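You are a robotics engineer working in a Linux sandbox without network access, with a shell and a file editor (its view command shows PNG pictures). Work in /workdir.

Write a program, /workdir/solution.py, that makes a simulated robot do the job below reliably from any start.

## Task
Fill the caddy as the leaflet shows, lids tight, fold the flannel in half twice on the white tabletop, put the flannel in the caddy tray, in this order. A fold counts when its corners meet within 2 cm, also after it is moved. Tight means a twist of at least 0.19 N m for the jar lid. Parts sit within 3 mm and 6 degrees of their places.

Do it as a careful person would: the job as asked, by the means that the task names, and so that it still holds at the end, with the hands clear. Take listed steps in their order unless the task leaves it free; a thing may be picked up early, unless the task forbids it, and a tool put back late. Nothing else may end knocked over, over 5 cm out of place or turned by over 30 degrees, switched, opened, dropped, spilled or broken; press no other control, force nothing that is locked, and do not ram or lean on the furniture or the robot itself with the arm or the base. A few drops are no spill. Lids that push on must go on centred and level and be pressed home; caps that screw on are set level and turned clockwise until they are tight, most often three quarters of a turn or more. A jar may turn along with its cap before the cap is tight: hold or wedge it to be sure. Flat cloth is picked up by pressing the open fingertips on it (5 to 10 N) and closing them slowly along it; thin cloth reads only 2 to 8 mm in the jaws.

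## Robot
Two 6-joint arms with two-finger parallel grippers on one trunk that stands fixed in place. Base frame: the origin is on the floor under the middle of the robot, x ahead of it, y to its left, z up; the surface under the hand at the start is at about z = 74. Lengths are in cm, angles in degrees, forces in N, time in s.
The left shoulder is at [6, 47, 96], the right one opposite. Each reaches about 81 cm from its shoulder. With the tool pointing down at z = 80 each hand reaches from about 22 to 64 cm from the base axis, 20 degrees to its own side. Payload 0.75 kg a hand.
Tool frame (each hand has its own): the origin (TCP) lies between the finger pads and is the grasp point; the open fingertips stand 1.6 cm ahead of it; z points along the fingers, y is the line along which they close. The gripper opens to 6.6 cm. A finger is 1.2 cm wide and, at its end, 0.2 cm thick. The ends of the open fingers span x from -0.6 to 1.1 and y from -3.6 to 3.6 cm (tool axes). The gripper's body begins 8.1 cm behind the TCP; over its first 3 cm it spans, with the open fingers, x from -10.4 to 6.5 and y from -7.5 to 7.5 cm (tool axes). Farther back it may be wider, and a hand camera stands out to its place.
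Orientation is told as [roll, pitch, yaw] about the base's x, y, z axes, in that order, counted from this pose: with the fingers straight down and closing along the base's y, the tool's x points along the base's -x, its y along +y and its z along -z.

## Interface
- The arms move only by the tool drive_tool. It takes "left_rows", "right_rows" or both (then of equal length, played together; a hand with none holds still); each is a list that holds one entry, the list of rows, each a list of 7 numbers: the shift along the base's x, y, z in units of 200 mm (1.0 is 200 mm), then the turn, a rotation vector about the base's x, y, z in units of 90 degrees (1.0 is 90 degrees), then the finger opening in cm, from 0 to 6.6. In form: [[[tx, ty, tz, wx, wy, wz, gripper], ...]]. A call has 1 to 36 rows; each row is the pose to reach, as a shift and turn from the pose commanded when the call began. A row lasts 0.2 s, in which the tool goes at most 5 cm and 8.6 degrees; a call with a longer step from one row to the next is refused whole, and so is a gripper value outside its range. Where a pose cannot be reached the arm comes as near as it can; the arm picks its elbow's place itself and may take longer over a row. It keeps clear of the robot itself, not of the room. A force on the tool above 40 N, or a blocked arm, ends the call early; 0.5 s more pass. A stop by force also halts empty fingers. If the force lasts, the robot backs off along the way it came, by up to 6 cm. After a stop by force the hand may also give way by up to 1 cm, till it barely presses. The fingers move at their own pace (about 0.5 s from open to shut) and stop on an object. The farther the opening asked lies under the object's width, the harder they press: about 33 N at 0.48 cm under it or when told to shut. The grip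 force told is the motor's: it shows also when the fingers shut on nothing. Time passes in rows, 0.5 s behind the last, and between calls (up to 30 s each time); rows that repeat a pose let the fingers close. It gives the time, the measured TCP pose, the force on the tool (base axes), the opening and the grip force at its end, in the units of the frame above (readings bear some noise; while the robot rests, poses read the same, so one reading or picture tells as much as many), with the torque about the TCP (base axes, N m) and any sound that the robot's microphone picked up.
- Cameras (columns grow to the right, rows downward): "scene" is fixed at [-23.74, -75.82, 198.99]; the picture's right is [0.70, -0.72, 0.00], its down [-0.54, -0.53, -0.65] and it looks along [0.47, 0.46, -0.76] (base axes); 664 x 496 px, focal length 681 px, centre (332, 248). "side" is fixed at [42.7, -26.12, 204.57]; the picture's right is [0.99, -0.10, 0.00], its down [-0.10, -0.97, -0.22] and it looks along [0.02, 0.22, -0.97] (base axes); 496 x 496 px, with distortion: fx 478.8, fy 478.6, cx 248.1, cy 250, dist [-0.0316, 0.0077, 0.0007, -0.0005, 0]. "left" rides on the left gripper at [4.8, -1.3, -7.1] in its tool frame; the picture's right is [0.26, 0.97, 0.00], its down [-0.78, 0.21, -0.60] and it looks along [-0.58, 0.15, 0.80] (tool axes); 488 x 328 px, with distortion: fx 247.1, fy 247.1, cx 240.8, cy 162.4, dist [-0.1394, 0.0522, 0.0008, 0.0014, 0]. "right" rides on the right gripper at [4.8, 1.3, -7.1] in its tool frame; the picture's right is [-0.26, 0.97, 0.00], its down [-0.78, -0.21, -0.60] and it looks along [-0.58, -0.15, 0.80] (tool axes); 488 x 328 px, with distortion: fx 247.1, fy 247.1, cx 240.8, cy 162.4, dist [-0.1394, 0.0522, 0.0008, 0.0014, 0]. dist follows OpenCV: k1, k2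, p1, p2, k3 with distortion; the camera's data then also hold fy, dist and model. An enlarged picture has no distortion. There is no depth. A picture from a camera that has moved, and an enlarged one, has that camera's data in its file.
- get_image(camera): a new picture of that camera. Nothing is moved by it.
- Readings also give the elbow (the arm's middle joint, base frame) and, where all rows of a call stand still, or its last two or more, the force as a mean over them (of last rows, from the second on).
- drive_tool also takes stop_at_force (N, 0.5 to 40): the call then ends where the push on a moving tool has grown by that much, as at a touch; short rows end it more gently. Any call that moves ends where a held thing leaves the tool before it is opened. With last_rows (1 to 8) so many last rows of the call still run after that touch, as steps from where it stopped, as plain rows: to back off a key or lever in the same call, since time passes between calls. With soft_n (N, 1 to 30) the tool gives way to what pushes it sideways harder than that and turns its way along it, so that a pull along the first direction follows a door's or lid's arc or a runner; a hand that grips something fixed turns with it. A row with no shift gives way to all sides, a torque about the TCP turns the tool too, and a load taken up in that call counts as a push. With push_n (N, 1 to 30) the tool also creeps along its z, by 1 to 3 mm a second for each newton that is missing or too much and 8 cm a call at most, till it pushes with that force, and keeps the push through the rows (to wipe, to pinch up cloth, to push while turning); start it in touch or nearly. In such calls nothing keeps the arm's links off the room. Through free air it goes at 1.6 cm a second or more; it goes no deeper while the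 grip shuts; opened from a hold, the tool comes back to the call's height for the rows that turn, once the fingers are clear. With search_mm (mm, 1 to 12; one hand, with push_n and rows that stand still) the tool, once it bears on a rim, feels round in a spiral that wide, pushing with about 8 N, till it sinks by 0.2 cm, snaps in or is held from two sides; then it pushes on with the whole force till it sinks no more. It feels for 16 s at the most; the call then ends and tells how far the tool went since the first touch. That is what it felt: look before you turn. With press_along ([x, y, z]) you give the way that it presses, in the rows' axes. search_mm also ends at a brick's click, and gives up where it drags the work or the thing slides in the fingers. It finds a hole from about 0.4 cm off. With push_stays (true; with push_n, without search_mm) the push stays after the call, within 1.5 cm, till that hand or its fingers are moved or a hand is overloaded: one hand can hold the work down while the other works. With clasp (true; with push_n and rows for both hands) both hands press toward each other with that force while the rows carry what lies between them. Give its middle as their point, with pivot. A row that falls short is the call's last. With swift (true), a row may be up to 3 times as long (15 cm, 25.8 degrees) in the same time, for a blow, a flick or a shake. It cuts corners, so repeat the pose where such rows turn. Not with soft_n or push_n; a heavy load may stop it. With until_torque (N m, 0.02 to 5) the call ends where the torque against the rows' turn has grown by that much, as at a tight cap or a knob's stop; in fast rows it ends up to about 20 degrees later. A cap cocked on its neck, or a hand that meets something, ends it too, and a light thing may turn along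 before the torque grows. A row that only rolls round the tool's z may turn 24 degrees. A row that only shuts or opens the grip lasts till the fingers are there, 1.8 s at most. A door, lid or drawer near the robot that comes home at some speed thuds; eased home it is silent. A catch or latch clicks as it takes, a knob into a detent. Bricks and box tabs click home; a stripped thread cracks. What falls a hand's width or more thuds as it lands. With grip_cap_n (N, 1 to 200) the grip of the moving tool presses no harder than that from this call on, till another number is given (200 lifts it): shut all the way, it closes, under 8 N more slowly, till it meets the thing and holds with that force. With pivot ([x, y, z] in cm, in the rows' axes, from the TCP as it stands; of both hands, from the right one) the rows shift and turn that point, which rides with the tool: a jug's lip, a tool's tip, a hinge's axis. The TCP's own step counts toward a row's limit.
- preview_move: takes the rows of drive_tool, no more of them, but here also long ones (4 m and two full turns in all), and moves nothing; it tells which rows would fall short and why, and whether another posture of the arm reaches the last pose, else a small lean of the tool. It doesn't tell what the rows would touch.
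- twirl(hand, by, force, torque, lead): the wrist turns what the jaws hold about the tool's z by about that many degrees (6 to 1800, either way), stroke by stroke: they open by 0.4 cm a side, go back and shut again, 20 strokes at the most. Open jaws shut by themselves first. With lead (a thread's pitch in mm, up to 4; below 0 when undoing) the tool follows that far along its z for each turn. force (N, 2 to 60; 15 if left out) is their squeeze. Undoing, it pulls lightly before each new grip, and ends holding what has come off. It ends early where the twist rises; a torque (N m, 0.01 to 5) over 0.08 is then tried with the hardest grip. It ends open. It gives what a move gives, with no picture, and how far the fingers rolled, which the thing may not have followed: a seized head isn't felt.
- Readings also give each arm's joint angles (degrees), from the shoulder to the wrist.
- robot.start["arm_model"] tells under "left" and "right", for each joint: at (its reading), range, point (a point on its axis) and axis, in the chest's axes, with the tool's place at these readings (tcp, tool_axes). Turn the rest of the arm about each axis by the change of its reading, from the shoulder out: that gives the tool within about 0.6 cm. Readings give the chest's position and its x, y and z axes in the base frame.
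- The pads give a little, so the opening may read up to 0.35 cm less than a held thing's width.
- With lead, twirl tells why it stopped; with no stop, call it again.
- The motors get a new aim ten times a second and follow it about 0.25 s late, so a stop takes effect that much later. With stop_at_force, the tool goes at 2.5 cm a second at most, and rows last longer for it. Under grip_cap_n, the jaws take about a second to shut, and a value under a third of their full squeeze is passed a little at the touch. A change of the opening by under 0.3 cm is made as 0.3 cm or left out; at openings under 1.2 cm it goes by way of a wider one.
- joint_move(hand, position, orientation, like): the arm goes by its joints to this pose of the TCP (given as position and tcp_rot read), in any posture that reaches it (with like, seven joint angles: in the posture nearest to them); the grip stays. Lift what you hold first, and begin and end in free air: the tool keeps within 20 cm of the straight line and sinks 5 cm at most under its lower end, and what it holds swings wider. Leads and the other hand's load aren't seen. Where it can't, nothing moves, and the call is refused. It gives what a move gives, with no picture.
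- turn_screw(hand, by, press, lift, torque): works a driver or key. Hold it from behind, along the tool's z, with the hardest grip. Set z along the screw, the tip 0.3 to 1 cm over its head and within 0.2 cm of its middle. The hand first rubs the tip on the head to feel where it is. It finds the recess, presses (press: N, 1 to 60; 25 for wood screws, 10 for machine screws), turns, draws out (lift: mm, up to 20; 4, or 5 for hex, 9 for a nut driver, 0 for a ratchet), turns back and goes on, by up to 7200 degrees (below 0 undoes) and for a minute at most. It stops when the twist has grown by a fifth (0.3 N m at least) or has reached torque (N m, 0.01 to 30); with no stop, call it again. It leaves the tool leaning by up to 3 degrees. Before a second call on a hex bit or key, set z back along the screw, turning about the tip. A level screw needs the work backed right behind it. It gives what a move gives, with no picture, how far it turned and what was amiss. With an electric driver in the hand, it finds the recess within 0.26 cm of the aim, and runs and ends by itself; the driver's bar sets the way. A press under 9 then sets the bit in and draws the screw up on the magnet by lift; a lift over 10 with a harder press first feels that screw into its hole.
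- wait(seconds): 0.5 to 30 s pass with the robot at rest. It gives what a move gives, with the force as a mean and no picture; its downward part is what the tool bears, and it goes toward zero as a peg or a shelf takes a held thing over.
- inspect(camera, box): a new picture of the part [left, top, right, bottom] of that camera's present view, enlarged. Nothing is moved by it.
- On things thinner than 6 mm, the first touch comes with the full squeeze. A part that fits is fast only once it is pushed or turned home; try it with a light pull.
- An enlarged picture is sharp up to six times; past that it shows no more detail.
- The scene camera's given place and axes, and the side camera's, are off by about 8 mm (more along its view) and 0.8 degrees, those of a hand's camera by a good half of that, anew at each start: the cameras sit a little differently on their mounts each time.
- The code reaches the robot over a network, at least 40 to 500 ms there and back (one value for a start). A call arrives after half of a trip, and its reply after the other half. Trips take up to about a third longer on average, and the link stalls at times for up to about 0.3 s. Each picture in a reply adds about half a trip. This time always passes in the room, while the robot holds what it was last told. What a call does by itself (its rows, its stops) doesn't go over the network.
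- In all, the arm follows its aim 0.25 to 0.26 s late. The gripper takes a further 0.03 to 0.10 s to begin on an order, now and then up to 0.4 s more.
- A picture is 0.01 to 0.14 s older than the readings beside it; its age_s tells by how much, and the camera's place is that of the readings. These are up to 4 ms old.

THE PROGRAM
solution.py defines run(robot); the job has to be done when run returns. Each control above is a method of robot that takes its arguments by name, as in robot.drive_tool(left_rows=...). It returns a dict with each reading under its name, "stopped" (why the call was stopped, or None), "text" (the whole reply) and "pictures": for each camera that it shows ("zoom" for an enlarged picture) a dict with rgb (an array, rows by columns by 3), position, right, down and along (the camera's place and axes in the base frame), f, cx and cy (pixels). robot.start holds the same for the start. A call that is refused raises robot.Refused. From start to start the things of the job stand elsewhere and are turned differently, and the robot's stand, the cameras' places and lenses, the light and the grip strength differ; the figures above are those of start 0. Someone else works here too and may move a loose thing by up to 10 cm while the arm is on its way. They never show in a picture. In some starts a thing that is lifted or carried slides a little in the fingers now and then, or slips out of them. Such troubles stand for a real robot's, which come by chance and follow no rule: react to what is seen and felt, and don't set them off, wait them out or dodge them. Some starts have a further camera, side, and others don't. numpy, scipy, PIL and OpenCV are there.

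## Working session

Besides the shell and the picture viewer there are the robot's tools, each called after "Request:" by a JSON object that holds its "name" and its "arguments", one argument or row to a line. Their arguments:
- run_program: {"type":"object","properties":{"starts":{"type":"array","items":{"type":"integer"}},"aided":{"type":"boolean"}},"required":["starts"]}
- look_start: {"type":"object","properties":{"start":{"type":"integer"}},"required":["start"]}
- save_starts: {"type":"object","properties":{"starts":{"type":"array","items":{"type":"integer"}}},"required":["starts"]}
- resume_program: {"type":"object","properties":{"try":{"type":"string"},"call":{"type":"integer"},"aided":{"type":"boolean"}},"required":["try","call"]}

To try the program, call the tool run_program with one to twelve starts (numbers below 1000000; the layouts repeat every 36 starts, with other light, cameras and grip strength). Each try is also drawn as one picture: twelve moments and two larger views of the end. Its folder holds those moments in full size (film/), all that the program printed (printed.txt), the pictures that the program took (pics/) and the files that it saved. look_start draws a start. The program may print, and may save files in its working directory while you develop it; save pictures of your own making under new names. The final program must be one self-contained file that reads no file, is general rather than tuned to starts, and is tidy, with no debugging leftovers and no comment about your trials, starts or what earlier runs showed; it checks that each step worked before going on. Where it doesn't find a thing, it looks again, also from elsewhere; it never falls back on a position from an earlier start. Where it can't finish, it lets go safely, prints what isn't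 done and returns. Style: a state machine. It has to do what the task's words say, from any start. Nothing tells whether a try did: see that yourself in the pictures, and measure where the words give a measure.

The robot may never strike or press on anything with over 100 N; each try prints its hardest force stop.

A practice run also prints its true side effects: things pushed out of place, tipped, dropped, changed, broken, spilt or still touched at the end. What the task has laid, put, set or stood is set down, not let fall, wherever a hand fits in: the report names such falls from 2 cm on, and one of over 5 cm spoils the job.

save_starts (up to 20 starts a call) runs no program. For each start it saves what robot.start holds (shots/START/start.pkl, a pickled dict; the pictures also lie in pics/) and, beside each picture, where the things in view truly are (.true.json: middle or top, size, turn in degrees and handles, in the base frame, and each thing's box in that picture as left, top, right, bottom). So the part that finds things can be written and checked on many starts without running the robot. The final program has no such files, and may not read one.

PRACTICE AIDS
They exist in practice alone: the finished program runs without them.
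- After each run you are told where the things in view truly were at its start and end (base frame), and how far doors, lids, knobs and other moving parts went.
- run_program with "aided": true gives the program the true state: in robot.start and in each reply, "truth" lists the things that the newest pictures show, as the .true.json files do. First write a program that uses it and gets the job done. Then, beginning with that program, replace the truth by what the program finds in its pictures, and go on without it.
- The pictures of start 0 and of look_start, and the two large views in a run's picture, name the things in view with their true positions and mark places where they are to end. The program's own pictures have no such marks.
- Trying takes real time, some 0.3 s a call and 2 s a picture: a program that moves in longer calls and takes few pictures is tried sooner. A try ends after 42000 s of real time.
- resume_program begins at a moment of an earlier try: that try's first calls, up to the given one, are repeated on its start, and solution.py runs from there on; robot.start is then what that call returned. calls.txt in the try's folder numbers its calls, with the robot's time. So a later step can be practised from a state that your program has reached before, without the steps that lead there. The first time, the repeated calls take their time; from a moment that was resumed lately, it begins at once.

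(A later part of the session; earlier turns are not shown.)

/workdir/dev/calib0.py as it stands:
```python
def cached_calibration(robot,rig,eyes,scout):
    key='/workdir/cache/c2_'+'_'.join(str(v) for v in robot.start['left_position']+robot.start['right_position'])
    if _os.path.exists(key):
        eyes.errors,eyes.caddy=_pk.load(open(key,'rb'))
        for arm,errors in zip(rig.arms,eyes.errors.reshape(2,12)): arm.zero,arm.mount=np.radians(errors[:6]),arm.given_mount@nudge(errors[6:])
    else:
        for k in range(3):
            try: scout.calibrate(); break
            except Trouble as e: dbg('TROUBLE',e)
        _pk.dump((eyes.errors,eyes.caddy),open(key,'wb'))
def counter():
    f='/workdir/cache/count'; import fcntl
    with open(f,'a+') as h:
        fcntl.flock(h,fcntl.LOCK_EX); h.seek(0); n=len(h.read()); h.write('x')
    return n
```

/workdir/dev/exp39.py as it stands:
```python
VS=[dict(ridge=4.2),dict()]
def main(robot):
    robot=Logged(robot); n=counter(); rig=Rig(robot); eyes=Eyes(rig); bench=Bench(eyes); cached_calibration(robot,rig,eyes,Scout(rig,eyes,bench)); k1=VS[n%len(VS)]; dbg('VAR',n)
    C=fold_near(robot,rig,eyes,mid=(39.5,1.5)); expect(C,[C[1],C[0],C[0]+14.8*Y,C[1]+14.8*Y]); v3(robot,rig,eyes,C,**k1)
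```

```bash
cd /workdir && cat dev/cl3.py dev/cl4.py| cut -c1-330; cat dev/mk.sh dev/dr.sh dev/sum.sh dev/grid.sh
```

```text
CELL=1.485
def expect(C,O=None): pass
def tips_of(arm,pose=None):
    return carry(arm.pose if pose is None else pose,[[0,s*(arm.width/2+.1),1.6] for s in (-1,1)])
def level(rig,arm,R,g,F=4):
    h=[]; rig.move(arm,tip_pose(R,g+5*UP),grip=6.6)
    for k,s in enumerate((-1,1)):
        P=shifted(tip_pose(R@rot_x(s*math.radians(4)),g),.24*UP)
        rig.move(arm,shifted(P,1.0*UP),pace=1.2); press_on(rig,{arm:arm.line(P,.4,least=4)},F); h.append(tips_of(arm)[k,2]); rig.move(arm,shifted(arm.pose,1.2*UP),pace=1.2)
    return R@rot_x((h[0]-h[1])/6.8),np.mean(h),math.degrees((h[0]-h[1])/6.8)
def ridge(rig,arm,R,g,w,F,step=.35,fade=None):
    rig.move(arm,tip_pose(R,g+3.5*UP),grip=w); rig.move(arm,tip_pose(R,g+.6*UP),pace=1.2); rig.settle(arm,tip_pose(R,g+.5*UP),1.6,.07,2)
    cs=arm.commands(arm.line(tip_pose(R,g),.4,least=3)); rig.play({arm:[pressed(arm,c,F) for c in cs]}); c=cs[-1]; off=tip(arm)-g
    ws=np.linspace(w,0,int(w/step)+1)[1:]; Fs=[F if fade is None else np.interp(x,[w-3.1,w-2.3],[fade,F]) for x in ws]
    if rig.play({arm:[pressed(arm,c,f) for f in Fs+Fs[-1:]*2]},{arm:ws}): rig.play({arm:[pressed(arm,c,Fs[-1])]*5},{arm:0})
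    return off
def stretch(rig,C,by=.8):
    L,Rr=rig.left,rig.right; along=unit(at_height(C[3]+C[0]-C[2]-C[1],0))
def fold_one(robot,rig,eyes,xend=41,yend=0,w=4.0):
    L,Rr=rig.left,rig.right
    C=drag(robot,rig,eyes,27); lean=math.radians(14); along=unit(at_height(C[3]+C[0]-C[2]-C[1],0))
    both(rig,{k:shifted(k.pose,6*UP) for k in rig.arms})
    e={L:(C[3]+C[0])/2-3.3*along,Rr:(C[2]+C[1])/2+3.3*along}; RS={L:hand_rotation(heading(-along),lean),Rr:hand_rotation(heading(along),lean)}
    both(rig,{k:[tip_pose(RS[k],e[k]+10*UP)] for k in e}); a=pinch3(rig,{k:(RS[k],e[k]) for k in e},w,7)
    RS={L:hand_rotation(-math.pi/2,lean),Rr:hand_rotation(math.pi/2,lean)}; half=11.55+.1
    both(rig,{k:tip_pose(RS[k],a[k]+16*UP) for k in e},1.5)
    P={k:taut(np.array([xend,yend+s*half,74.15]),X,18,14,.7) for k,s in ((L,1),(Rr,-1))}
    both(rig,{k:tip_pose(RS[k],P[k][0]+2*UP) for k in e},1.5); tips(rig,RS,P)
    rig.play({k:[k.q+k.lag]*4 for k in a},{k:[1,2,3,4] for k in a})
    both(rig,{k:shifted(k.pose,4*UP+X) for k in a},1.5); away(rig)
    expect([[xend-13.5,yend+s*14.8,74] for s in (1,-1,-1,1)]); C=truec(robot,eyes); dbg('GAP1',(C[3]-C[0]).round(1)[:2],(C[2]-C[1]).round(1)[:2],'len',length(C[0]-C[1]),length(C[3]-C[2])); return C
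def jaw_pose(R0,inner,o,w,tilt):
    """inner fingertip's low corner at inner; the outer finger lies toward o, lower by tilt"""
    R=turn(np.cross(UP,o)*tilt)@R0; s=np.sign(R[:,1]@o)
    c=min(([x,-s*(w/2+.1),1.6] for x in (-.6,.6)),key=lambda c:(R@c)[2]); mid=R@np.array([0,c[1],1.6])
    return frame(R,np.array([inner[0]-mid[0],inner[1]-mid[1],inner[2]-(R@c)[2]]))
def low_tip(arm,o):
    P=arm.pose; s=np.sign(P[:3,1]@o); return carry(P,[[x,s*(arm.width/2+.1),1.6] for x in (-.6,.6)])[:,2].min()
def hem(robot,eyes,rig,arm,R0,e,o,w=4.4,d=3.4,F=7,gap=0.0,top=9,touch=True,t=.23,name=None):
    inner=at_height(e-d*o,74+t); zo=74.0; rig.move(arm,jaw_pose(R0,inner+4*UP,o,w,0),grip=w)
    if touch:
        h=[]
        for tilt,side,z in ((0,-o,74+t),(.09,o,74+.09*(w+.2))):
            P=jaw_pose(R0,at_height(inner,z),o,w,tilt); rig.move(arm,shifted(P,1.1*UP),pace=1.2); press_on(rig,{arm:arm.line(P,.4,least=4)},4); h.append(low_tip(arm,side)); rig.move(arm,shifted(arm.pose,.8*UP),pace=1.2)
        inner[2],zo=h
    def P(x): return jaw_pose(R0,inner,o,x,min(math.radians(top),math.atan((inner[2]-zo-gap)/(x+.2))))
    rig.move(arm,shifted(P(w),.7*UP),pace=1.2); rig.settle(arm,shifted(P(w),.6*UP),1.6,.07,2); press_on(rig,{arm:arm.line(P(w),.4,least=4)},F)
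    log=['t%.2f'%(inner[2]-zo),'g%.2f/%.2f'%(low_tip(arm,-o)-inner[2],low_tip(arm,o)-zo)]
    ws=np.linspace(w,0,int(w/.35)+1)[1:]; cs=[pressed(arm,c,F) for c in arm.commands([arm.joints_for(P(x)) for x in ws])]
    if rig.play({arm:cs+cs[-1:]*2},{arm:ws}): log.append('stop'); rig.play({arm:cs[-1:]*5},{arm:0})
    log.append('W%.2f'%arm.width)
    if name: save(name,eyes.look(arm.side,carry(arm.pose,[0,0,.6]),4))
    return log
def curl(robot,rig,eyes,C,kind,side=1.6):
    L,Rr=rig.left,rig.right; along=unit(at_height(C[3]+C[0]-C[2]-C[1],0)); fw=np.cross(along,UP)
    spec={k:(hand_rotation(heading(fw),math.radians(6)),c+side*fw-s*along*{1:1.3,2:2*CELL}[kind]) for k,c,s in ((L,C[0],1),(Rr,C[1],-1))}
    both(rig,{k:tip_pose(R,g+8*UP) for k,(R,g) in spec.items()}); pinch3(rig,spec,4.0,6)
    rig.play({k:[k.q+k.lag]*5 for k in spec}); both(rig,{k:shifted(k.pose,.8*UP) for k in spec},1); rig.play({k:[k.q+k.lag]*4 for k in spec},{k:[1,2,3,4] for k in spec}); both(rig,{k:shifted(k.pose,7*UP) for k in spec})
def fold_near(robot,rig,eyes,kind=0,xend=30,yend=1,w=4.0,mid=(39.5,1.5),off=0):
    L,Rr=rig.left,rig.right
    C=drag(robot,rig,eyes,27); lean=math.radians(14); both(rig,{k:shifted(k.pose,6*UP) for k in rig.arms})
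    if kind:
        curl(robot,rig,eyes,C,kind); D=truec(robot,eyes); dbg('CURL',(D-C)[:2].round(1).tolist())
        fw=unit(at_height(np.cross(D[3]-D[2],UP),0)); C=D.copy(); C[0]=D[3]-29.7*fw; C[1]=D[2]-29.7*fw
    along=unit(at_height(C[3]+C[0]-C[2]-C[1],0))
    e={L:(C[3]+C[0])/2-3.3*along,Rr:(C[2]+C[1])/2+3.3*along}; RS={L:hand_rotation(heading(-along),lean),Rr:hand_rotation(heading(along),lean)}
    both(rig,{k:[tip_pose(RS[k],e[k]+10*UP)] for k in e}); a=pinch3(rig,{k:(RS[k],e[k]) for k in e},w,7)
    RS={L:hand_rotation(-math.pi/2,lean),Rr:hand_rotation(math.pi/2,lean)}; half=11.55+.1
    both(rig,{k:tip_pose(RS[k],a[k]+16*UP) for k in e},1.5)
    P={k:taut(np.array([xend,yend+s*half,74.15]),-X,18,14,.7) for k,s in ((L,1),(Rr,-1))}
    both(rig,{k:tip_pose(RS[k],P[k][0]+2*UP) for k in e},1.5); tips(rig,RS,P)
    rig.play({k:[k.q+k.lag]*4 for k in a},{k:[1,2,3,4] for k in a})
    both(rig,{k:shifted(k.pose,7*UP-X) for k in a},1.5)
    expect([[xend+13.5,yend+s*14.8,74] for s in (1,-1,-1,1)]); C=truec(robot,eyes); along=unit(at_height(C[3]+C[0]-C[2]-C[1],0)); G=np.array([C[3]-C[0],C[2]-C[1]]).round(1).tolist()
    rotate_strip(rig,C.mean(0)-7*np.cross(along,UP),heading(along),np.array([*mid,74]),0,9,off); away(rig)
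    C=truec(robot,eyes); dbg('GAP1',G,'z',(C[:,2]-74).round(1)); return C
def turn_page(robot,rig,eyes,C,sr=1.5,sl=12.3,fwd=10,h=1.5,k=0.0,rad=.92,**kw):
    L,Rr=rig.left,rig.right; fw=unit(at_height(C[3]+C[0]-C[2]-C[1],0)); lf=np.cross(UP,fw); lean=math.radians(23)
    far=C[[0,3]]; e=far.mean(0)+fw*(max(far@fw)-far.mean(0)@fw); e=e+lf*(max(far@lf)-e@lf)
    RS={L:hand_rotation(heading(lf),lean,heading(-lf)),Rr:hand_rotation(heading(-lf),lean,heading(lf))}; d=kw.get('d',3.4)
    rig.move(Rr,tip_pose(RS[Rr],e+sr*lf-2*fw+9*UP)); log=hem(robot,eyes,rig,Rr,RS[Rr],e+sr*lf,fw,name='r',**kw); D=truec(robot,eyes)[[0,3]]-tip(Rr)
    log.append(np.stack([D@fw,D[:,2]],1).round(1).tolist())
    rig.move(Rr,shifted(Rr.pose,.4*UP),pace=1)
    rig.move(L,tip_pose(RS[L],e+sl*lf-2*fw+9*UP)); log+=hem(robot,eyes,rig,L,RS[L],e+sl*lf,fw,name='l',d=3.4)
    both(rig,{a:tip_at(turn(np.cross(fw,UP)*math.radians(12))@RS[a],tip(a)+6*fw+1.5*UP) for a in rig.arms},1.2); expect(C+6*fw); C=truec(robot,eyes)
    A={a:tip(a) for a in rig.arms}; R0={a:a.pose[:3,:3] for a in rig.arms}; R1={a:turn(np.cross(fw,UP)*math.radians(fwd))@hand_rotation(heading(s*lf),math.radians(17),heading(-s*lf)) for a,s in ((L,1),(Rr,-1))}
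    def targets(D): return {a:at_height(D[[1,2]].mean(0)+s*lf+(d+k)*fw,74+h) for a,s in ((L,sl),(Rr,sr))}
    B=targets(C); us=np.linspace(0,1,25)[1:]
    def pose(a,u):
        r=length((B[a]-A[a])[:2])/2; p=A[a]+(B[a]+1.5*fw+1.5*UP-A[a])*(1-math.cos(math.pi*u))/2+rad*r*math.sin(math.pi*u)*UP
        return tip_at(turn(turn_of(R1[a]@R0[a].T)*min(1,1.5*u))@R0[a],p)
    rig.follow({a:[a.joints_for(pose(a,u)) for u in us[:8]] for a in rig.arms}); D=truec(robot,eyes); log.append(length(D[[0,3]]-tip(Rr)).round(1))
    rig.follow({a:[a.joints_for(pose(a,u)) for u in us[8:]] for a in rig.arms}); D=truec(robot,eyes); B=targets(D); log.append('slid%.1f'%((D-C)[1]@fw))
    both(rig,{a:tip_at(R1[a],B[a]) for a in B},1.0); D=truec(robot,eyes); log.append('slid%.1f'%((D-C)[1]@fw))
    rig.play({a:[a.q+a.lag]*5 for a in B},{a:[1.2,2.4,3.6,4.8,4.8] for a in B})
    both(rig,{a:shifted(a.pose,-7*a.pose[:3,2]+1*fw) for a in B},1.5); away(rig)
    expect([C[1]]*4,[C[1],C[1]+14.8*fw,C[1]+14.8*(fw+lf),C[1]+14.8*lf]); G=truec(robot,eyes); save('s1',eyes.look('scene',C[1]+7*(fw+lf),12))
    dbg('PAGE',*log); dbg('FOLD2',report(G,fw,lf),'z1',G[1,2]-74,'SPREAD',spread(G)); return G
rad=math.radians
def zs(D): return (D[:,2]-74).round(1).tolist()
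def edge_pinch(rig,arm,R0,e,o,w,d,zi,F=6,rise=0):
    inner=at_height(e-d*o,74+zi); gap=w-d
    def P(x):
        zo=74.08+rise*np.clip((w-gap-.15-x)/1.0,0,1)
        return jaw_pose(R0,inner,o,x,float(np.clip(math.atan((inner[2]-zo)/(x+.2)),-rad(15)*min(1,x/1.5),rad(8))))
    rig.move(arm,shifted(P(w),8*UP),shifted(P(w),2.5*UP),grip=w); rig.settle(arm,shifted(P(w),1.5*UP),1.6,.1,2); press_on(rig,{arm:arm.line(P(w),.5,least=4)},F)
    ws=np.linspace(w,0,int(w/.35)+1)[1:]; cs=[pressed(arm,c,F) for c in arm.commands([arm.joints_for(P(x)) for x in ws])]
    if rig.play({arm:cs+cs[-1:]*2},{arm:ws}): rig.play({arm:cs[-1:]*5},{arm:0})
    return ['L%.2f'%arm.width]
def bite(rig,eyes,g,lf,leanr=33,wr=5.5,name=None):
    L,Rr=rig.left,rig.right; RR=hand_rotation(heading(-lf),rad(leanr),heading(lf)); back=-RR[:,2]
    rig.move(Rr,tip_pose(RR,g+14*back-4*lf),tip_pose(RR,g+6*back),grip=wr)
    rig.move(Rr,tip_pose(RR,g+.4*UP),pace=1.2); rig.settle(Rr,tip_pose(RR,g),1.6,.1,2)
    if name: save(name,eyes.look('right'))
    if rig.set_grip(Rr,0,10): rig.set_grip(Rr,0,4)
    rig.set_grip(Rr,0,2); log=['R%.2f'%Rr.width]
    rig.set_grip(L,3.5,3); rig.move(L,shifted(L.pose,5*UP+3*lf),pace=2); rig.move(L,frame(hand_rotation(0),(32,38,100)))
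    R=hand_rotation(heading(-lf)); rig.play({Rr:Rr.commands(Rr.line(tip_pose(R,g+13*UP-3*lf),1.5))})
    return log
def lay(rig,A,end,v,Lh,lam=33,h=.9,drag=3,slope=38,out=6,ss=(-1,)):
    R=min((hand_rotation(heading(s*v)-math.pi/2,rad(lam),heading(-v)) for s in ss),key=lambda R:abs(A.joints_for(tip_at(R,end))[5]))
    run=(Lh+1-h)/math.tan(rad(slope)); P=[end+h*UP-drag*v-(1-u)*(run*v-(Lh+1-h)*UP) for u in np.linspace(0,1,14)]+[end+h*UP-drag*v*u for u in (.75,.5,.25,0)]
    z=max(tip(A)[2],P[0][2]+2.5); rig.move(A,tip_at(R,at_height(P[0],z)),pace=2.5); rig.move(A,tip_at(R,P[0]),pace=1.5); rig.play({A:A.commands([A.joints_for(tip_at(R,p)) for p in P])})
    up=R@np.array([0,1,0]); up*=np.sign(up[2]); ws=[1,2,3,3,3,3,3,3,3,3]; fs=[0,0,0,.5,1.3,2.3,3.4,4.4,5.3,6]
    rig.play({A:A.commands([A.joints_for(tip_at(R,P[-1]+up*w/2+v*f*out/6)) for w,f in zip(ws,fs)])},{A:ws})
    rig.move(A,shifted(A.pose,7*UP),pace=2)
def tent(robot,rig,eyes,C,H=7,sr=6.8,xend=39,w=4.2,d=3.2,rise=0,inner=None,**kw):
    L,Rr=rig.left,rig.right; fw=unit(at_height(C[3]+C[0]-C[2]-C[1],0)); lf=np.cross(UP,fw); m=C.mean(0)
    if inner:
        RL=hand_rotation(heading(lf),rad(18),heading(-lf)); rig.move(L,tip_pose(RL,m+inner*lf+10*UP)); pinch3(rig,{L:(RL,m+inner*lf)},4.0,4,74.25); log=['L%.2f'%L.width]
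    else: log=edge_pinch(rig,L,hand_rotation(heading(fw)),m+14.6*lf,lf,w,d,.25,rise=rise)
    rig.play({L:L.commands(L.line(tip_at(turn(np.cross(-lf,UP)*rad(0 if inner else 28))@L.pose[:3,:3],tip(L)+H*UP-(.8 if inner else -.5)*lf),1.2))}); save('t0',eyes.look('scene',m+6*lf+3*UP,15))
    log+=bite(rig,eyes,at_height(m+sr*lf,74.45),lf)
    D=truec(robot,eyes); log.append((D-tip(Rr))[:,2].round(1).tolist()); save('t3',eyes.look('scene',tip(Rr)-2*UP,11))
    v=toward(rad(220)); lay(rig,Rr,np.array([xend,-2,74.2]),v,9,**kw); away(rig)
    lf=np.cross(v,UP); c=np.array([xend,-2,74])-8.5*v-7*lf; expect([c]*4,[c,c+14.8*v,c+14.8*(lf+v),c+14.8*lf]); G=truec(robot,eyes); save('t4',eyes.look('scene',G.mean(0)+7*(lf+v),12))
    dbg('TENT',*log,(G-G[1]).round(1).tolist(),'SPREAD',spread(G)); return G
def to_tray(robot,rig,eyes,w=4.2,d=3.2,rise=0,H=6.5,side=2.2,back=1.5):
    L,A=rig.left,rig.right; C=truec(robot,eyes); O=carry(eyes.M,robot.truth['flannel']['corners']); m=at_height(O.mean(0),74); u=unit(at_height(O[length(O-C.mean(0)).argmin()]-m,0))
    o=-rot_z(math.pi/4)@u; lf=np.cross(o,UP); e=m+o*(max(O@o)-m@o)
    log=edge_pinch(rig,L,hand_rotation(heading(-lf),rad(18)),e+(7.4-side)*lf,o,w,d,.5,rise=rise)
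    rig.play({L:L.commands(L.line(shifted(L.pose,H*UP-back*o),1.2))}); save('c0',eyes.look('scene',m+3*UP,12))
    log+=bite(rig,eyes,at_height(tip(L)+(e-tip(L))@lf*lf-.6*lf,74.9),lf,wr=6.6,name='c1')
    D=truec(robot,eyes); Lh=tip(A)[2]-D[:,2].mean(); save('c2',eyes.look('scene',tip(A)-3*UP,11))
    T=robot.truth['caddy']; cad=eyes.M@table_pose(*T['centre'][:2],T['yaw']); tray=carry(cad,[0,4.6,.95])
    v=min((cad[:3,0],-cad[:3,0],cad[:3,1]),key=lambda t:abs(wrap(heading(t)-heading(o))))
    Lh=float(np.clip(Lh,7,13)); lay(rig,A,tray+v*(Lh-7.4)+.2*UP,v,Lh+1,out=4,ss=(1,-1)); rig.move(A,shifted(A.pose,4*UP),frame(hand_rotation(.5),(32,-2,96)))
    G=truec(robot,eyes); save('c4',eyes.look('scene',tray,13)); T=robot.truth['caddy']; cad=eyes.M@table_pose(*T['centre'][:2],T['yaw'])
    dbg('CARRY',*log,'hang',Lh,spread(D),'corners',(carry(inverse(cad),G)-[0,4.6,.95]).round(1).tolist(),'SPREAD',spread(G))
#!/bin/bash
cd /workdir; rm -f cache/count; cat src/*.py dev/harness.py dev/calib0.py dev/show.py dev/cl[0-9].py "$@" > solution.py; python3 -m py_compile solution.py && echo ok
#!/bin/bash
cd /workdir; python3 dev/dry.py ${1:-1} 2>&1 | awk '/^dry|Error|Trace|File/{print; n=0; next} {if(n++<4) print}' | head -40
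#!/bin/bash
# usage: sum.sh RUN pattern
cd /workdir; for d in $(ls -d runs/$1_*); do echo -n "${d#runs/*start}: "; grep -E "$2" $d/debug.txt | tr -s ' ' | tr '\n' '|' | sed "s/'//g"; echo; done | sort -k3 -n
#!/bin/bash
# usage: grid.sh RUN scale name1 name2 ...
cd /workdir; r=$1; sc=$2; shift 2; python3 - <<P
import glob,cv2,numpy as np,re
ds=glob.glob('runs/${r}_*'); names="$*".split()
def var(d):
    m=re.search(r'VAR (\d+)',open(d+'/debug.txt').read()); return int(m.group(1)) if m else 0
rows=[]; W,H=int(664*$sc),int(496*$sc)
for d in sorted(ds,key=var):
    row=[]
    for n in names:
        im=cv2.imread(f'{d}/{n}.jpg'); im=np.zeros((H,W,3),np.uint8) if im is None else cv2.resize(im,(W,H),interpolation=cv2.INTER_AREA)
        cv2.putText(im,f'{var(d)}:{d.split("start")[1]} {n}',(3,14),0,.5,(0,200,255),1); row.append(im)
    rows.append(np.hstack(row))
cv2.imwrite('view/m.png',np.vstack(rows))
P
```

```bash
cd /workdir && dev/mk.sh dev/exp39.py && cat dev/dry.py && dev/dr.sh 2; cat dev/cl5.py dev/cl6.py | cut -c1-300 | head -100
```

```text
ok
import sys; sys.path.insert(0,'/workdir/dev')
from mock import *
import inspect
S=module(); T=common.truth(33); N=int(sys.argv[1]) if len(sys.argv)>1 else 1
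for n in range(N):
    m=Mock(S); m.truth=T; S.Logged=lambda r:r; S.counter=lambda:n; S.save=lambda *a:None; S.dbg=lambda *a:None
    st={'C':np.array(common.truth(33)['flannel']['own_corners'])}
    def cal(r,rig,eyes,*a): eyes.M=np.eye(4); eyes.look=lambda *a,**k:None
    S.cached_calibration=cal; S.truec=S.corners_true=lambda r,e:st['C'].copy()
    if n==0: orig={k:getattr(S,k) for k in ('drag','hang_fold','rotate_strip','page','page2','hang2') if hasattr(S,k)}
    def drag(r,rig,e,x=23.9,y=1.0):
        orig['drag'](r,rig,e,x,y); st['C']=np.array([[x,y+14.5,74],[x,y-14.5,74],[x+29.7,y-14.5,74],[x+29.7,y+14.5,74]],float); return st['C'].copy()
    def hf(rig,e,RS,w,F,end,d,*a,**k):
        orig['hang_fold'](rig,e,RS,w,F,end,d,*a,**k); x=end[0]-13.5*d[0]; st['C']=np.array([[x,end[1]+s*14.8,74] for s in (1,-1,-1,1)],float)
    def rs(rig,m0,h0,m1,h1,*a):
        orig['rotate_strip'](rig,m0,h0,m1,h1,*a); st['C']=(st['C']-m0)@S.rot_z(h1-h0).T+m1
    def wrap_page(name):
        def pg(r,rig,e,C,*a,**k):
            orig[name](r,rig,e,C,*a,**k); u=S.unit(C[0]-C[1]); f=np.cross(u,S.UP)*k.get('hand',1); st['C']=np.array([C[1]]*4)
            T['flannel']['corners']=[C[1],C[1]+14.8*u,C[1]+14.8*(u+f),C[1]+14.8*f]; return st['C'].copy()
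        return pg
    def h2(rig,e,RS,w,F,end,d,*a,**k):
        orig['hang2'](rig,e,RS,w,F,end,d,*a,**k); x=end[0]-13.5*d[0]
        if 'seq' in k:
            c=np.array([x,end[1]-7.4,74]); st['C']=np.array([c]*4); T['flannel']['corners']=[c,c+14.8*d,c+14.8*(d+S.Y),c+14.8*S.Y]
        else: st['C']=np.array([[x,end[1]+s*14.8,74] for s in (1,-1,-1,1)],float)
    def ex(C,O=None):
        st['C']=np.array(C,float)
        if O is not None: T['flannel']['corners']=O
    S.expect=ex
    S.hang2=h2
    S.drag,S.hang_fold,S.rotate_strip=drag,hf,rs
    for k in ('page','page2'):
        if k in orig: setattr(S,k,wrap_page(k))
    S.main(m); print('dry',n,'done')
REACH right [39.  -2.7 74.3] [ 60.  72.  31. -18.  91.  59.]
REACH right [38.3 -3.7 74.3] [ 61.  78.  20. -21. 101.  57.]
REACH right [37.2 -5.  74.5] [ 62.  84.  11. -24. 111.  56.]
REACH right [37.2 -5.  74.5] [ 62.  84.  11. -24. 111.  56.]
dry 0 done
REACH right [39.  -2.7 74.3] [ 60.  72.  31. -18.  91.  59.]
REACH right [38.3 -3.7 74.3] [ 61.  78.  20. -21. 101.  57.]
REACH right [37.2 -5.  74.5] [ 62.  84.  11. -24. 111.  56.]
REACH right [37.2 -5.  74.5] [ 62.  84.  11. -24. 111.  56.]
dry 1 done
def rel(C,v):
    D=C-C[1]; return ' '.join('%.1f/%.1f'%(-D[k]@v,D[k]@np.cross(v,UP)) for k in (2,0,3))+' s%.2f'%spread(C)
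def fold_strip(robot,rig,eyes,xend=30,yend=1,w=4.0,off=0):
    L,Rr=rig.left,rig.right
    C=drag(robot,rig,eyes,27); lean=rad(14); both(rig,{k:shifted(k.pose,6*UP) for k in rig.arms}); along=unit(at_height(C[3]+C[0]-C[2]-C[1],0))
    e={L:(C[3]+C[0])/2-3.3*along+off*X,Rr:(C[2]+C[1])/2+3.3*along+off*X}; RS={L:hand_rotation(heading(-along),lean),Rr:hand_rotation(heading(along),lean)}
    both(rig,{k:[tip_pose(RS[k],e[k]+10*UP)] for k in e}); a=pinch3(rig,{k:(RS[k],e[k]) for k in e},w,7)
    RS={L:hand_rotation(-math.pi/2,lean),Rr:hand_rotation(math.pi/2,lean)}; half=11.65
    both(rig,{k:tip_pose(RS[k],a[k]+16*UP) for k in e},1.5)
    P={k:taut(np.array([xend,yend+s*half,74.15]),-X,18,14,.7) for k,s in ((L,1),(Rr,-1))}
    both(rig,{k:tip_pose(RS[k],P[k][0]+2*UP) for k in e},1.5); tips(rig,RS,P)
    rig.play({k:[k.q+k.lag]*4 for k in a},{k:[1,2,3,4] for k in a})
    both(rig,{k:shifted(k.pose,7*UP-X) for k in a},1.5)
    expect([[xend+13.5,yend+s*14.8,74] for s in (1,-1,-1,1)]); C=truec(robot,eyes); dbg('GAP1',np.array([C[3]-C[0],C[2]-C[1]]).round(1).tolist()); return C
def ruck(robot,rig,eyes,C,p=1.0,span=6.0,F=4,w=6.6):
    L,Rr=rig.left,rig.right; u=unit(at_height(C[3]+C[0]-C[2]-C[1],0)); m=C.mean(0)-7.3*np.cross(u,UP); S={L:1,Rr:-1}
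    RS={k:hand_rotation(heading(s*u),rad(24),heading(-s*u)) for k,s in S.items()}
    def P(k,x,z=0): return tip_pose(RS[k],at_height(m+S[k]*x*u,74.22+z))
    both(rig,{k:[P(k,span+9,9),P(k,span,1.5)] for k in S},grip=w)
    press_on(rig,{k:k.line(P(k,span),.6,least=4) for k in S},F)
    press_on(rig,{k:[k.joints_for(P(k,x)) for x in np.linspace(span,span-p-.15,8)] for k in S},F); D=truec(robot,eyes)
    both(rig,{k:[P(k,span-p,1.5),P(k,span+5,8)] for k in S},2); rig.move(L,frame(hand_rotation(0),(32,38,100))); E=truec(robot,eyes)
    dbg('RUCK',((D-C)@u).round(1),((E-C)@u).round(1)); save('t0',eyes.look('scene',m,15)); return E
def lay2(robot,eyes,rig,A,end,v,Lh,lam=8,h=.8,drag=2,slope=41,fw=1.5,log=None,side=0):
    R=min((hand_rotation(heading(s*v)-math.pi/2,rad(lam),heading(-v)) for s in (1,-1)),key=lambda R:abs(A.joints_for(tip_at(R,end))[5]-A.q[5]))
    R=R@rot_y(rad(side))
    run=(Lh+1-h)/math.tan(rad(slope)); P=[end+h*UP-drag*v-(1-u)*(run*v-(Lh+1-h)*UP) for u in np.linspace(0,1,14)]+[end+h*UP-drag*v*u for u in (.75,.5,.25,0)]
    z=max(tip(A)[2],P[0][2]+2.5); rig.move(A,tip_at(R,at_height(P[0],z)),pace=2.5); rig.move(A,tip_at(R,P[0]),pace=1.5); rig.play({A:A.commands([A.joints_for(tip_at(R,p)) for p in P])})
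    log.append('laid '+rel(truec(robot,eyes),v))
    ws=[1,2,3,4,5,6,6]; rig.play({A:A.commands([A.joints_for(tip_at(R,P[-1]+v*w*.4+w*.08*UP)) for w in ws])},{A:ws}); log.append('open '+rel(truec(robot,eyes),v))
    rig.move(A,shifted(A.pose,7*UP+fw*v),pace=2)
def fold_two(robot,rig,eyes,C,p=1.0,w=4.5,F=3,**kw):
    A=rig.right; u=unit(at_height(C[3]+C[0]-C[2]-C[1],0)); out=np.cross(u,UP); m=C.mean(0)-7.3*out; E=ruck(robot,rig,eyes,C,p,max(6,4.4+p)); m=m+((E.mean(0)-m)@u)*u
    R=hand_rotation(heading(out),rad(4)); rig.move(A,tip_pose(R,m+9*UP)); pinch3(rig,{A:(R,m)},w,F,74.25,12); D=truec(robot,eyes); log=['R%.2f'%A.width,((D-E)@u).round(1)]
    rig.play({A:A.commands(A.line(tip_pose(R,at_height(m,89)-2*Y),1.5))}); D=truec(robot,eyes); log.append((D-tip(A))[:,2].round(1)); Lh=float(np.clip(tip(A)[2]-D[:,2].mean(),7,13.5)); save('t3',eyes.look('scene',tip(A)-4*UP,11))
    v=toward(rad(160)); end=np.array([31,-1,74.2]); lay2(robot,eyes,rig,A,end,v,Lh,log=log,**kw); away(rig)
    lf=np.cross(v,UP); c=end-Lh*v-7*lf; expect([c]*4,[c,c+14.8*v,c+14.8*(lf+v),c+14.8*lf]); G=truec(robot,eyes); save('t4',eyes.look('scene',end-4*v,12))
    dbg('FOLD2',*log,'END',rel(G,v)); return v,end
def carry_spine(robot,rig,eyes,v,end,lam=35,w=3.2,under=.3,**kw):
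    A=rig.right; C=truec(robot,eyes); O=carry(eyes.M,robot.truth['flannel']['corners']); e=end+v*(np.sort(O@v)[-2:].mean()-end@v)
    R=min((hand_rotation(heading(s*v)-math.pi/2,rad(lam),heading(-v)) for s in (1,-1)),key=lambda R:abs(A.joints_for(tip_at(R,end))[5])); up=R[:,1]*np.sign(-R[:,1]@v)
    def P(x,d,z=0): return tip_at(R,at_height(e+d*v,74.05+z)+up*(x/2+.1))
    rig.move(A,P(w,1.2,8),P(w,1.2,1.2),grip=w); press_on(rig,{A:A.line(P(w,1.2),.5,least=4)},3); z0=low_tip(A,v)-74.05+.12; rig.move(A,P(w,1.2,z0+.5),pace=.6); rig.settle(A,P(w,1.0,z0),1.6,.04,3)
    rig.play({A:A.commands([A.joints_for(P(w,d,z0)) for d in np.linspace(1.0,-under,5)])})
    ws=np.linspace(w,0,10)[1:]; cs=A.commands([A.joints_for(P(x,-under,z0)) for x in ws])
    if rig.play({A:cs+cs[-1:]*2},{A:ws}): rig.play({A:cs[-1:]*5},{A:0})
    log=['R%.2f'%A.width,'grip '+rel(truec(robot,eyes),v)]; save('c1',eyes.look('right')); a=tip(A); R1=hand_rotation(heading(-R[:,0]))
    rig.play({A:A.commands(A.route([tip_at(R,a+1.5*UP),tip_at(R1,a+16*UP-4*v)],1.5))}); D=truec(robot,eyes); log.append((D-tip(A))[:,2].round(1)); Lh=float(np.clip(tip(A)[2]-D[:,2].mean(),7,14)); save('c2',eyes.look('scene',tip(A)-5*UP,11))
    T=robot.truth['caddy']; cad=eyes.M@table_pose(*T['centre'][:2],T['yaw']); tray=carry(cad,[0,4.6,.95])
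    v=min((cad[:3,0],-cad[:3,0],cad[:3,1]),key=lambda t:abs(wrap(heading(t)-heading(v))))
    lay2(robot,eyes,rig,A,tray+v*(Lh-8.4)+.2*UP,v,Lh,log=log,drag=1.5,fw=0); rig.move(A,shifted(A.pose,4*UP),frame(hand_rotation(.5),(32,-2,96)))
    G=truec(robot,eyes); save('c4',eyes.look('scene',tray,13)); dbg('CARRY',*log,'END',rel(G,v))
def hold_crease(robot,eyes,rig,R,g,lf,log):
    L=rig.left; rig.move(L,tip_pose(R,g+10*UP))
    for k in range(3):
        pinch3(rig,{L:(R,g)},4.0+.6*(k>0),5,74.2); log.append('L%.2f'%L.width)
        if L.width>.33: break
        rig.play({L:L.commands(L.route([tip_pose(R,at_height(g,78.7)),tip_pose(R,at_height(g,76))],1.2))}); rig.set_grip(L,4.6,4)
def fold_tent(robot,rig,eyes,C,sl=12.0,sr=6.8,H=7,lam=10,hl=0,v=172,**kw):
    L,A=rig.left,rig.right; fw=unit(at_height(C[3]+C[0]-C[2]-C[1],0)); lf=np.cross(UP,fw); m=C.mean(0); log=[]
    RL=hand_rotation(heading(lf),rad(18),heading(-lf)); a=at_height(m+sl*lf,74.25); hold_crease(robot,eyes,rig,RL,a,lf,log)
    rig.play({L:L.commands(L.line(tip_pose(RL,a+H*UP-.8*lf),1.2))}); D=truec(robot,eyes); log.append(((D-C)@fw).round(1)); save('t0',eyes.look('scene',m+6*lf+3*UP,15))
    log+=bite(rig,eyes,at_height(m+sr*lf,74.45),lf)
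    D=truec(robot,eyes); log.append((D-tip(A))[[2,1,0,3],2].round(1)); Lh=float(np.clip(tip(A)[2]-D[:,2].mean(),6,10)); save('t3',eyes.look('scene',tip(A)-1*UP,11))
    v=toward(rad(v)); end=np.array([35,-2.5,74.2]); lay2(robot,eyes,rig,A,end,v,Lh,lam=lam,drag=2.5,slope=41,fw=2.5,log=[]); away(rig)
    lf=np.cross(v,UP); c=end-8*v-7*lf; expect([c]*4,[c,c+14.8*v,c+14.8*(lf+v),c+14.8*lf]); G=truec(robot,eyes); save('t4',eyes.look('scene',end,12))
    dbg('FOLD2',*log,'END',rel(G,v)); return v,end
def bulge_pinch(rig,A,R,e,v,w=3.2,under=.8):
    up=R[:,1]*np.sign(-R[:,1]@v)
    def P(x,d,z=0): return tip_pose(R,at_height(e+d*v,74.05+z)+up*(x/2+.1))
    rig.move(A,P(w,1.3,9),P(w,1.3,1.2),grip=w); press_on(rig,{A:A.line(P(w,1.3,-.2),.5,least=4)},3); z0=low_tip(A,v)-74.05+.12; rig.move(A,P(w,1.3,z0+.5),pace=.6); rig.settle(A,P(w,1.0,z0),1.6,.04,3)
    rig.play({A:A.commands([A.joints_for(P(w,d,z0)) for d in np.linspace(1.0,.2,3)])})
    cs=A.commands([A.joints_for(P(w*(1-u),.2-(under+.2)*u,z0+.25*u)) for u in np.linspace(0,1,10)[1:]])
    if rig.play({A:cs+cs[-1:]*2},{A:np.linspace(w,0,10)[1:]}): rig.play({A:cs[-1:]*5},{A:0})
    return ['L%.2f'%A.width]
def carry_deep(robot,rig,eyes,v,end,side=2.5,H=7.5,back=3.5,lam=10,hl=20,**kw):
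    L,A=rig.left,rig.right; C=truec(robot,eyes); O=carry(eyes.M,robot.truth['flannel']['corners']); lf=np.cross(v,UP); m=at_height(O.mean(0),74); m=m+lf*((O@lf).max()-7.4-m@lf); e=m+v*(np.sort(O@v)[-2:].mean()-m@v)
    R0=hand_rotation(heading(-lf),rad(16)); R=turn(np.cross(-v,UP)*rad(9))@R0
    log=bulge_pinch(rig,L,R,e+(7.4-side)*lf,v,**kw)
    if L.width<.1: rig.move(L,shifted(L.pose,3*UP),pace=1.5); log+=hem(robot,eyes,rig,L,R0,e+(7.4-side)*lf,v,3.4,2.6,5,.1,9,False,.46)[2:]
    log.append('grip '+rel(truec(robot,eyes),v)); a=tip(L)
    rig.play({L:L.commands([L.joints_for(tip_at(R0,a+H*math.sin(u*math.pi/2)*UP-back*(1-math.cos(u*math.pi/2))*v)) for u in np.linspace(0,1,10)[1:]])}); save('c0',eyes.look('scene',m+3*UP,12)); log.append('up '+rel(truec(robot,eyes),v))
    g=at_height(tip(L)+(e-tip(L))@lf*lf-.3*lf,75.0); RR=hand_rotation(heading(-lf),rad(33),heading(lf)); b=-RR[:,2]
    rig.move(A,tip_pose(RR,g+16*b-4*lf),tip_pose(RR,g+9*b+.7*v),grip=6.6); rig.move(A,tip_pose(RR,g+.7*v),pace=1.2); save('c1',eyes.look('right'))
    cs=A.commands([A.joints_for(tip_pose(RR,g+x*v)) for x in np.linspace(.7,0,12)])
    if rig.play({A:cs+cs[-1:]*2},{A:np.linspace(6.6,0,12)}): rig.set_grip(A,0,5)
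    log+=['R%.2f'%A.width,'bit '+rel(truec(robot,eyes),v)]
    rig.set_grip(L,3.5,3); rig.move(L,shifted(L.pose,5*UP+3*lf),pace=2); rig.move(L,frame(hand_rotation(0),(32,38,100)))
    R=hand_rotation(heading(-lf),rad(hl),heading(lf)); rig.play({A:A.commands(A.line(tip_pose(R,g+13*UP-3*lf-3*v),1.5))})
    D=truec(robot,eyes); log.append((D-tip(A))[[2,1,0,3],2].round(1)); Lh=float(np.clip(tip(A)[2]-D[:,2].mean(),6,11)); save('c2',eyes.look('scene',tip(A)-1*UP,11))
    T=robot.truth['caddy']; cad=eyes.M@table_pose(*T['centre'][:2],T['yaw']); tray=carry(cad,[0,4.6,.95])
    v=min((cad[:3,0],-cad[:3,0],cad[:3,1],-cad[:3,1]),key=lambda t:abs(wrap(heading(t)-rad(235))))
    lay2(robot,eyes,rig,A,tray+v*(Lh-7.9)+.2*UP,v,Lh,lam=lam,log=[],drag=1.5,fw=1,side=hl); rig.move(A,shifted(A.pose,4*UP),frame(hand_rotation(.5),(32,-2,96)))
    G=truec(robot,eyes); save('c4',eyes.look('scene',tray,13)); dbg('CARRY',*log,'END',rel(G,v))
```

```bash
cd /workdir && sed -i 's/min(math.radians(top),math.atan((inner\[2\]-zo-gap)\/(x+.2))))/float(np.clip(math.atan((inner[2]-zo-gap)\/(x+.2)),0,math.radians(top))))/' dev/cl3.py && grep -n "np.clip(math.atan" dev/cl3.py | cut -c1-200 && dev/mk.sh dev/exp39.py && dev/dr.sh 2; cat dev/cl2.py | grep -n "def taut" -A8 | cut -c1-250;  grep -n "def rotate_strip" -A14 dev/cl2.py | cut -c1-250
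```

```text
46:    def P(x): return jaw_pose(R0,inner,o,x,float(np.clip(math.atan((inner[2]-zo-gap)/(x+.2)),0,math.radians(top))))
ok
dry 0 done
dry 1 done
83:def taut(end,d,run,top,h,n=20,flat=1.5):
84-    u=np.linspace(0,1,n)[:,None]; P=end-(flat+(run-flat)*(1-u))*d+UP*(h+(top-h)*(1-u))
85-    return np.vstack([P,end+h*UP-flat*d/2,end+h*UP])
86-def hang2(rig,e,RS,w,F,end,d,z=74.15,h=.7,RS2=None,look=None,run=22,seq=None):
87-    L,Rr=rig.left,rig.right; half=length(e[L]-e[Rr])/2
88-    both(rig,{k:[tip_pose(RS[k],e[k]+10*UP)] for k in e})
89-    if seq is None: a=pinch3(rig,{k:(RS[k],e[k]) for k in e},w,F,z)
90-    else:
91-        a=pinch3(rig,{L:(RS[L],e[L])},w,F,z); rig.move(L,tip_pose(RS[L],a[L]+seq*UP),pace=1)
1:def rotate_strip(rig,m0,h0,m1,h1,half=9,off=0):
2-    L,Rr=rig.left,rig.right
3-    def poses(u,up=0):
4-        m=at_height(m0+(m1-m0)*u,74.1+up); h=h0+(h1-h0)*u; ax=toward(h); r={}
5-        for k,s in ((L,1),(Rr,-1)):
6-            p=m+(off+s*(half+.35*u))*ax
7-            r[k]=tip_pose(hand_rotation(h-(math.pi/2 if s>0 else 0),math.radians(18)),p)
8-        return r
9-    both(rig,{k:[poses(0,10)[k],poses(0,1.5)[k]] for k in rig.arms},grip=1.5)
10-    press_on(rig,{k:k.line(poses(0)[k],.8) for k in rig.arms},4)
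11-    press_on(rig,{k:[k.joints_for(poses(u)[k]) for u in np.linspace(0,1,20)] for k in rig.arms},4)
12-    both(rig,{k:[poses(1,3)[k],shifted(poses(1,8)[k],(k is L)*np.array([-3,6,0]))] for k in rig.arms},2)
13-def two_folds(robot,rig,eyes,sr=2.0,w=4.2,F=7,off1=0,off2=0,pics=False):
14-    L,Rr=rig.left,rig.right
15-    C=drag(robot,rig,eyes,27); lean=math.radians(14); along=unit(at_height(C[3]+C[0]-C[2]-C[1],0))
```

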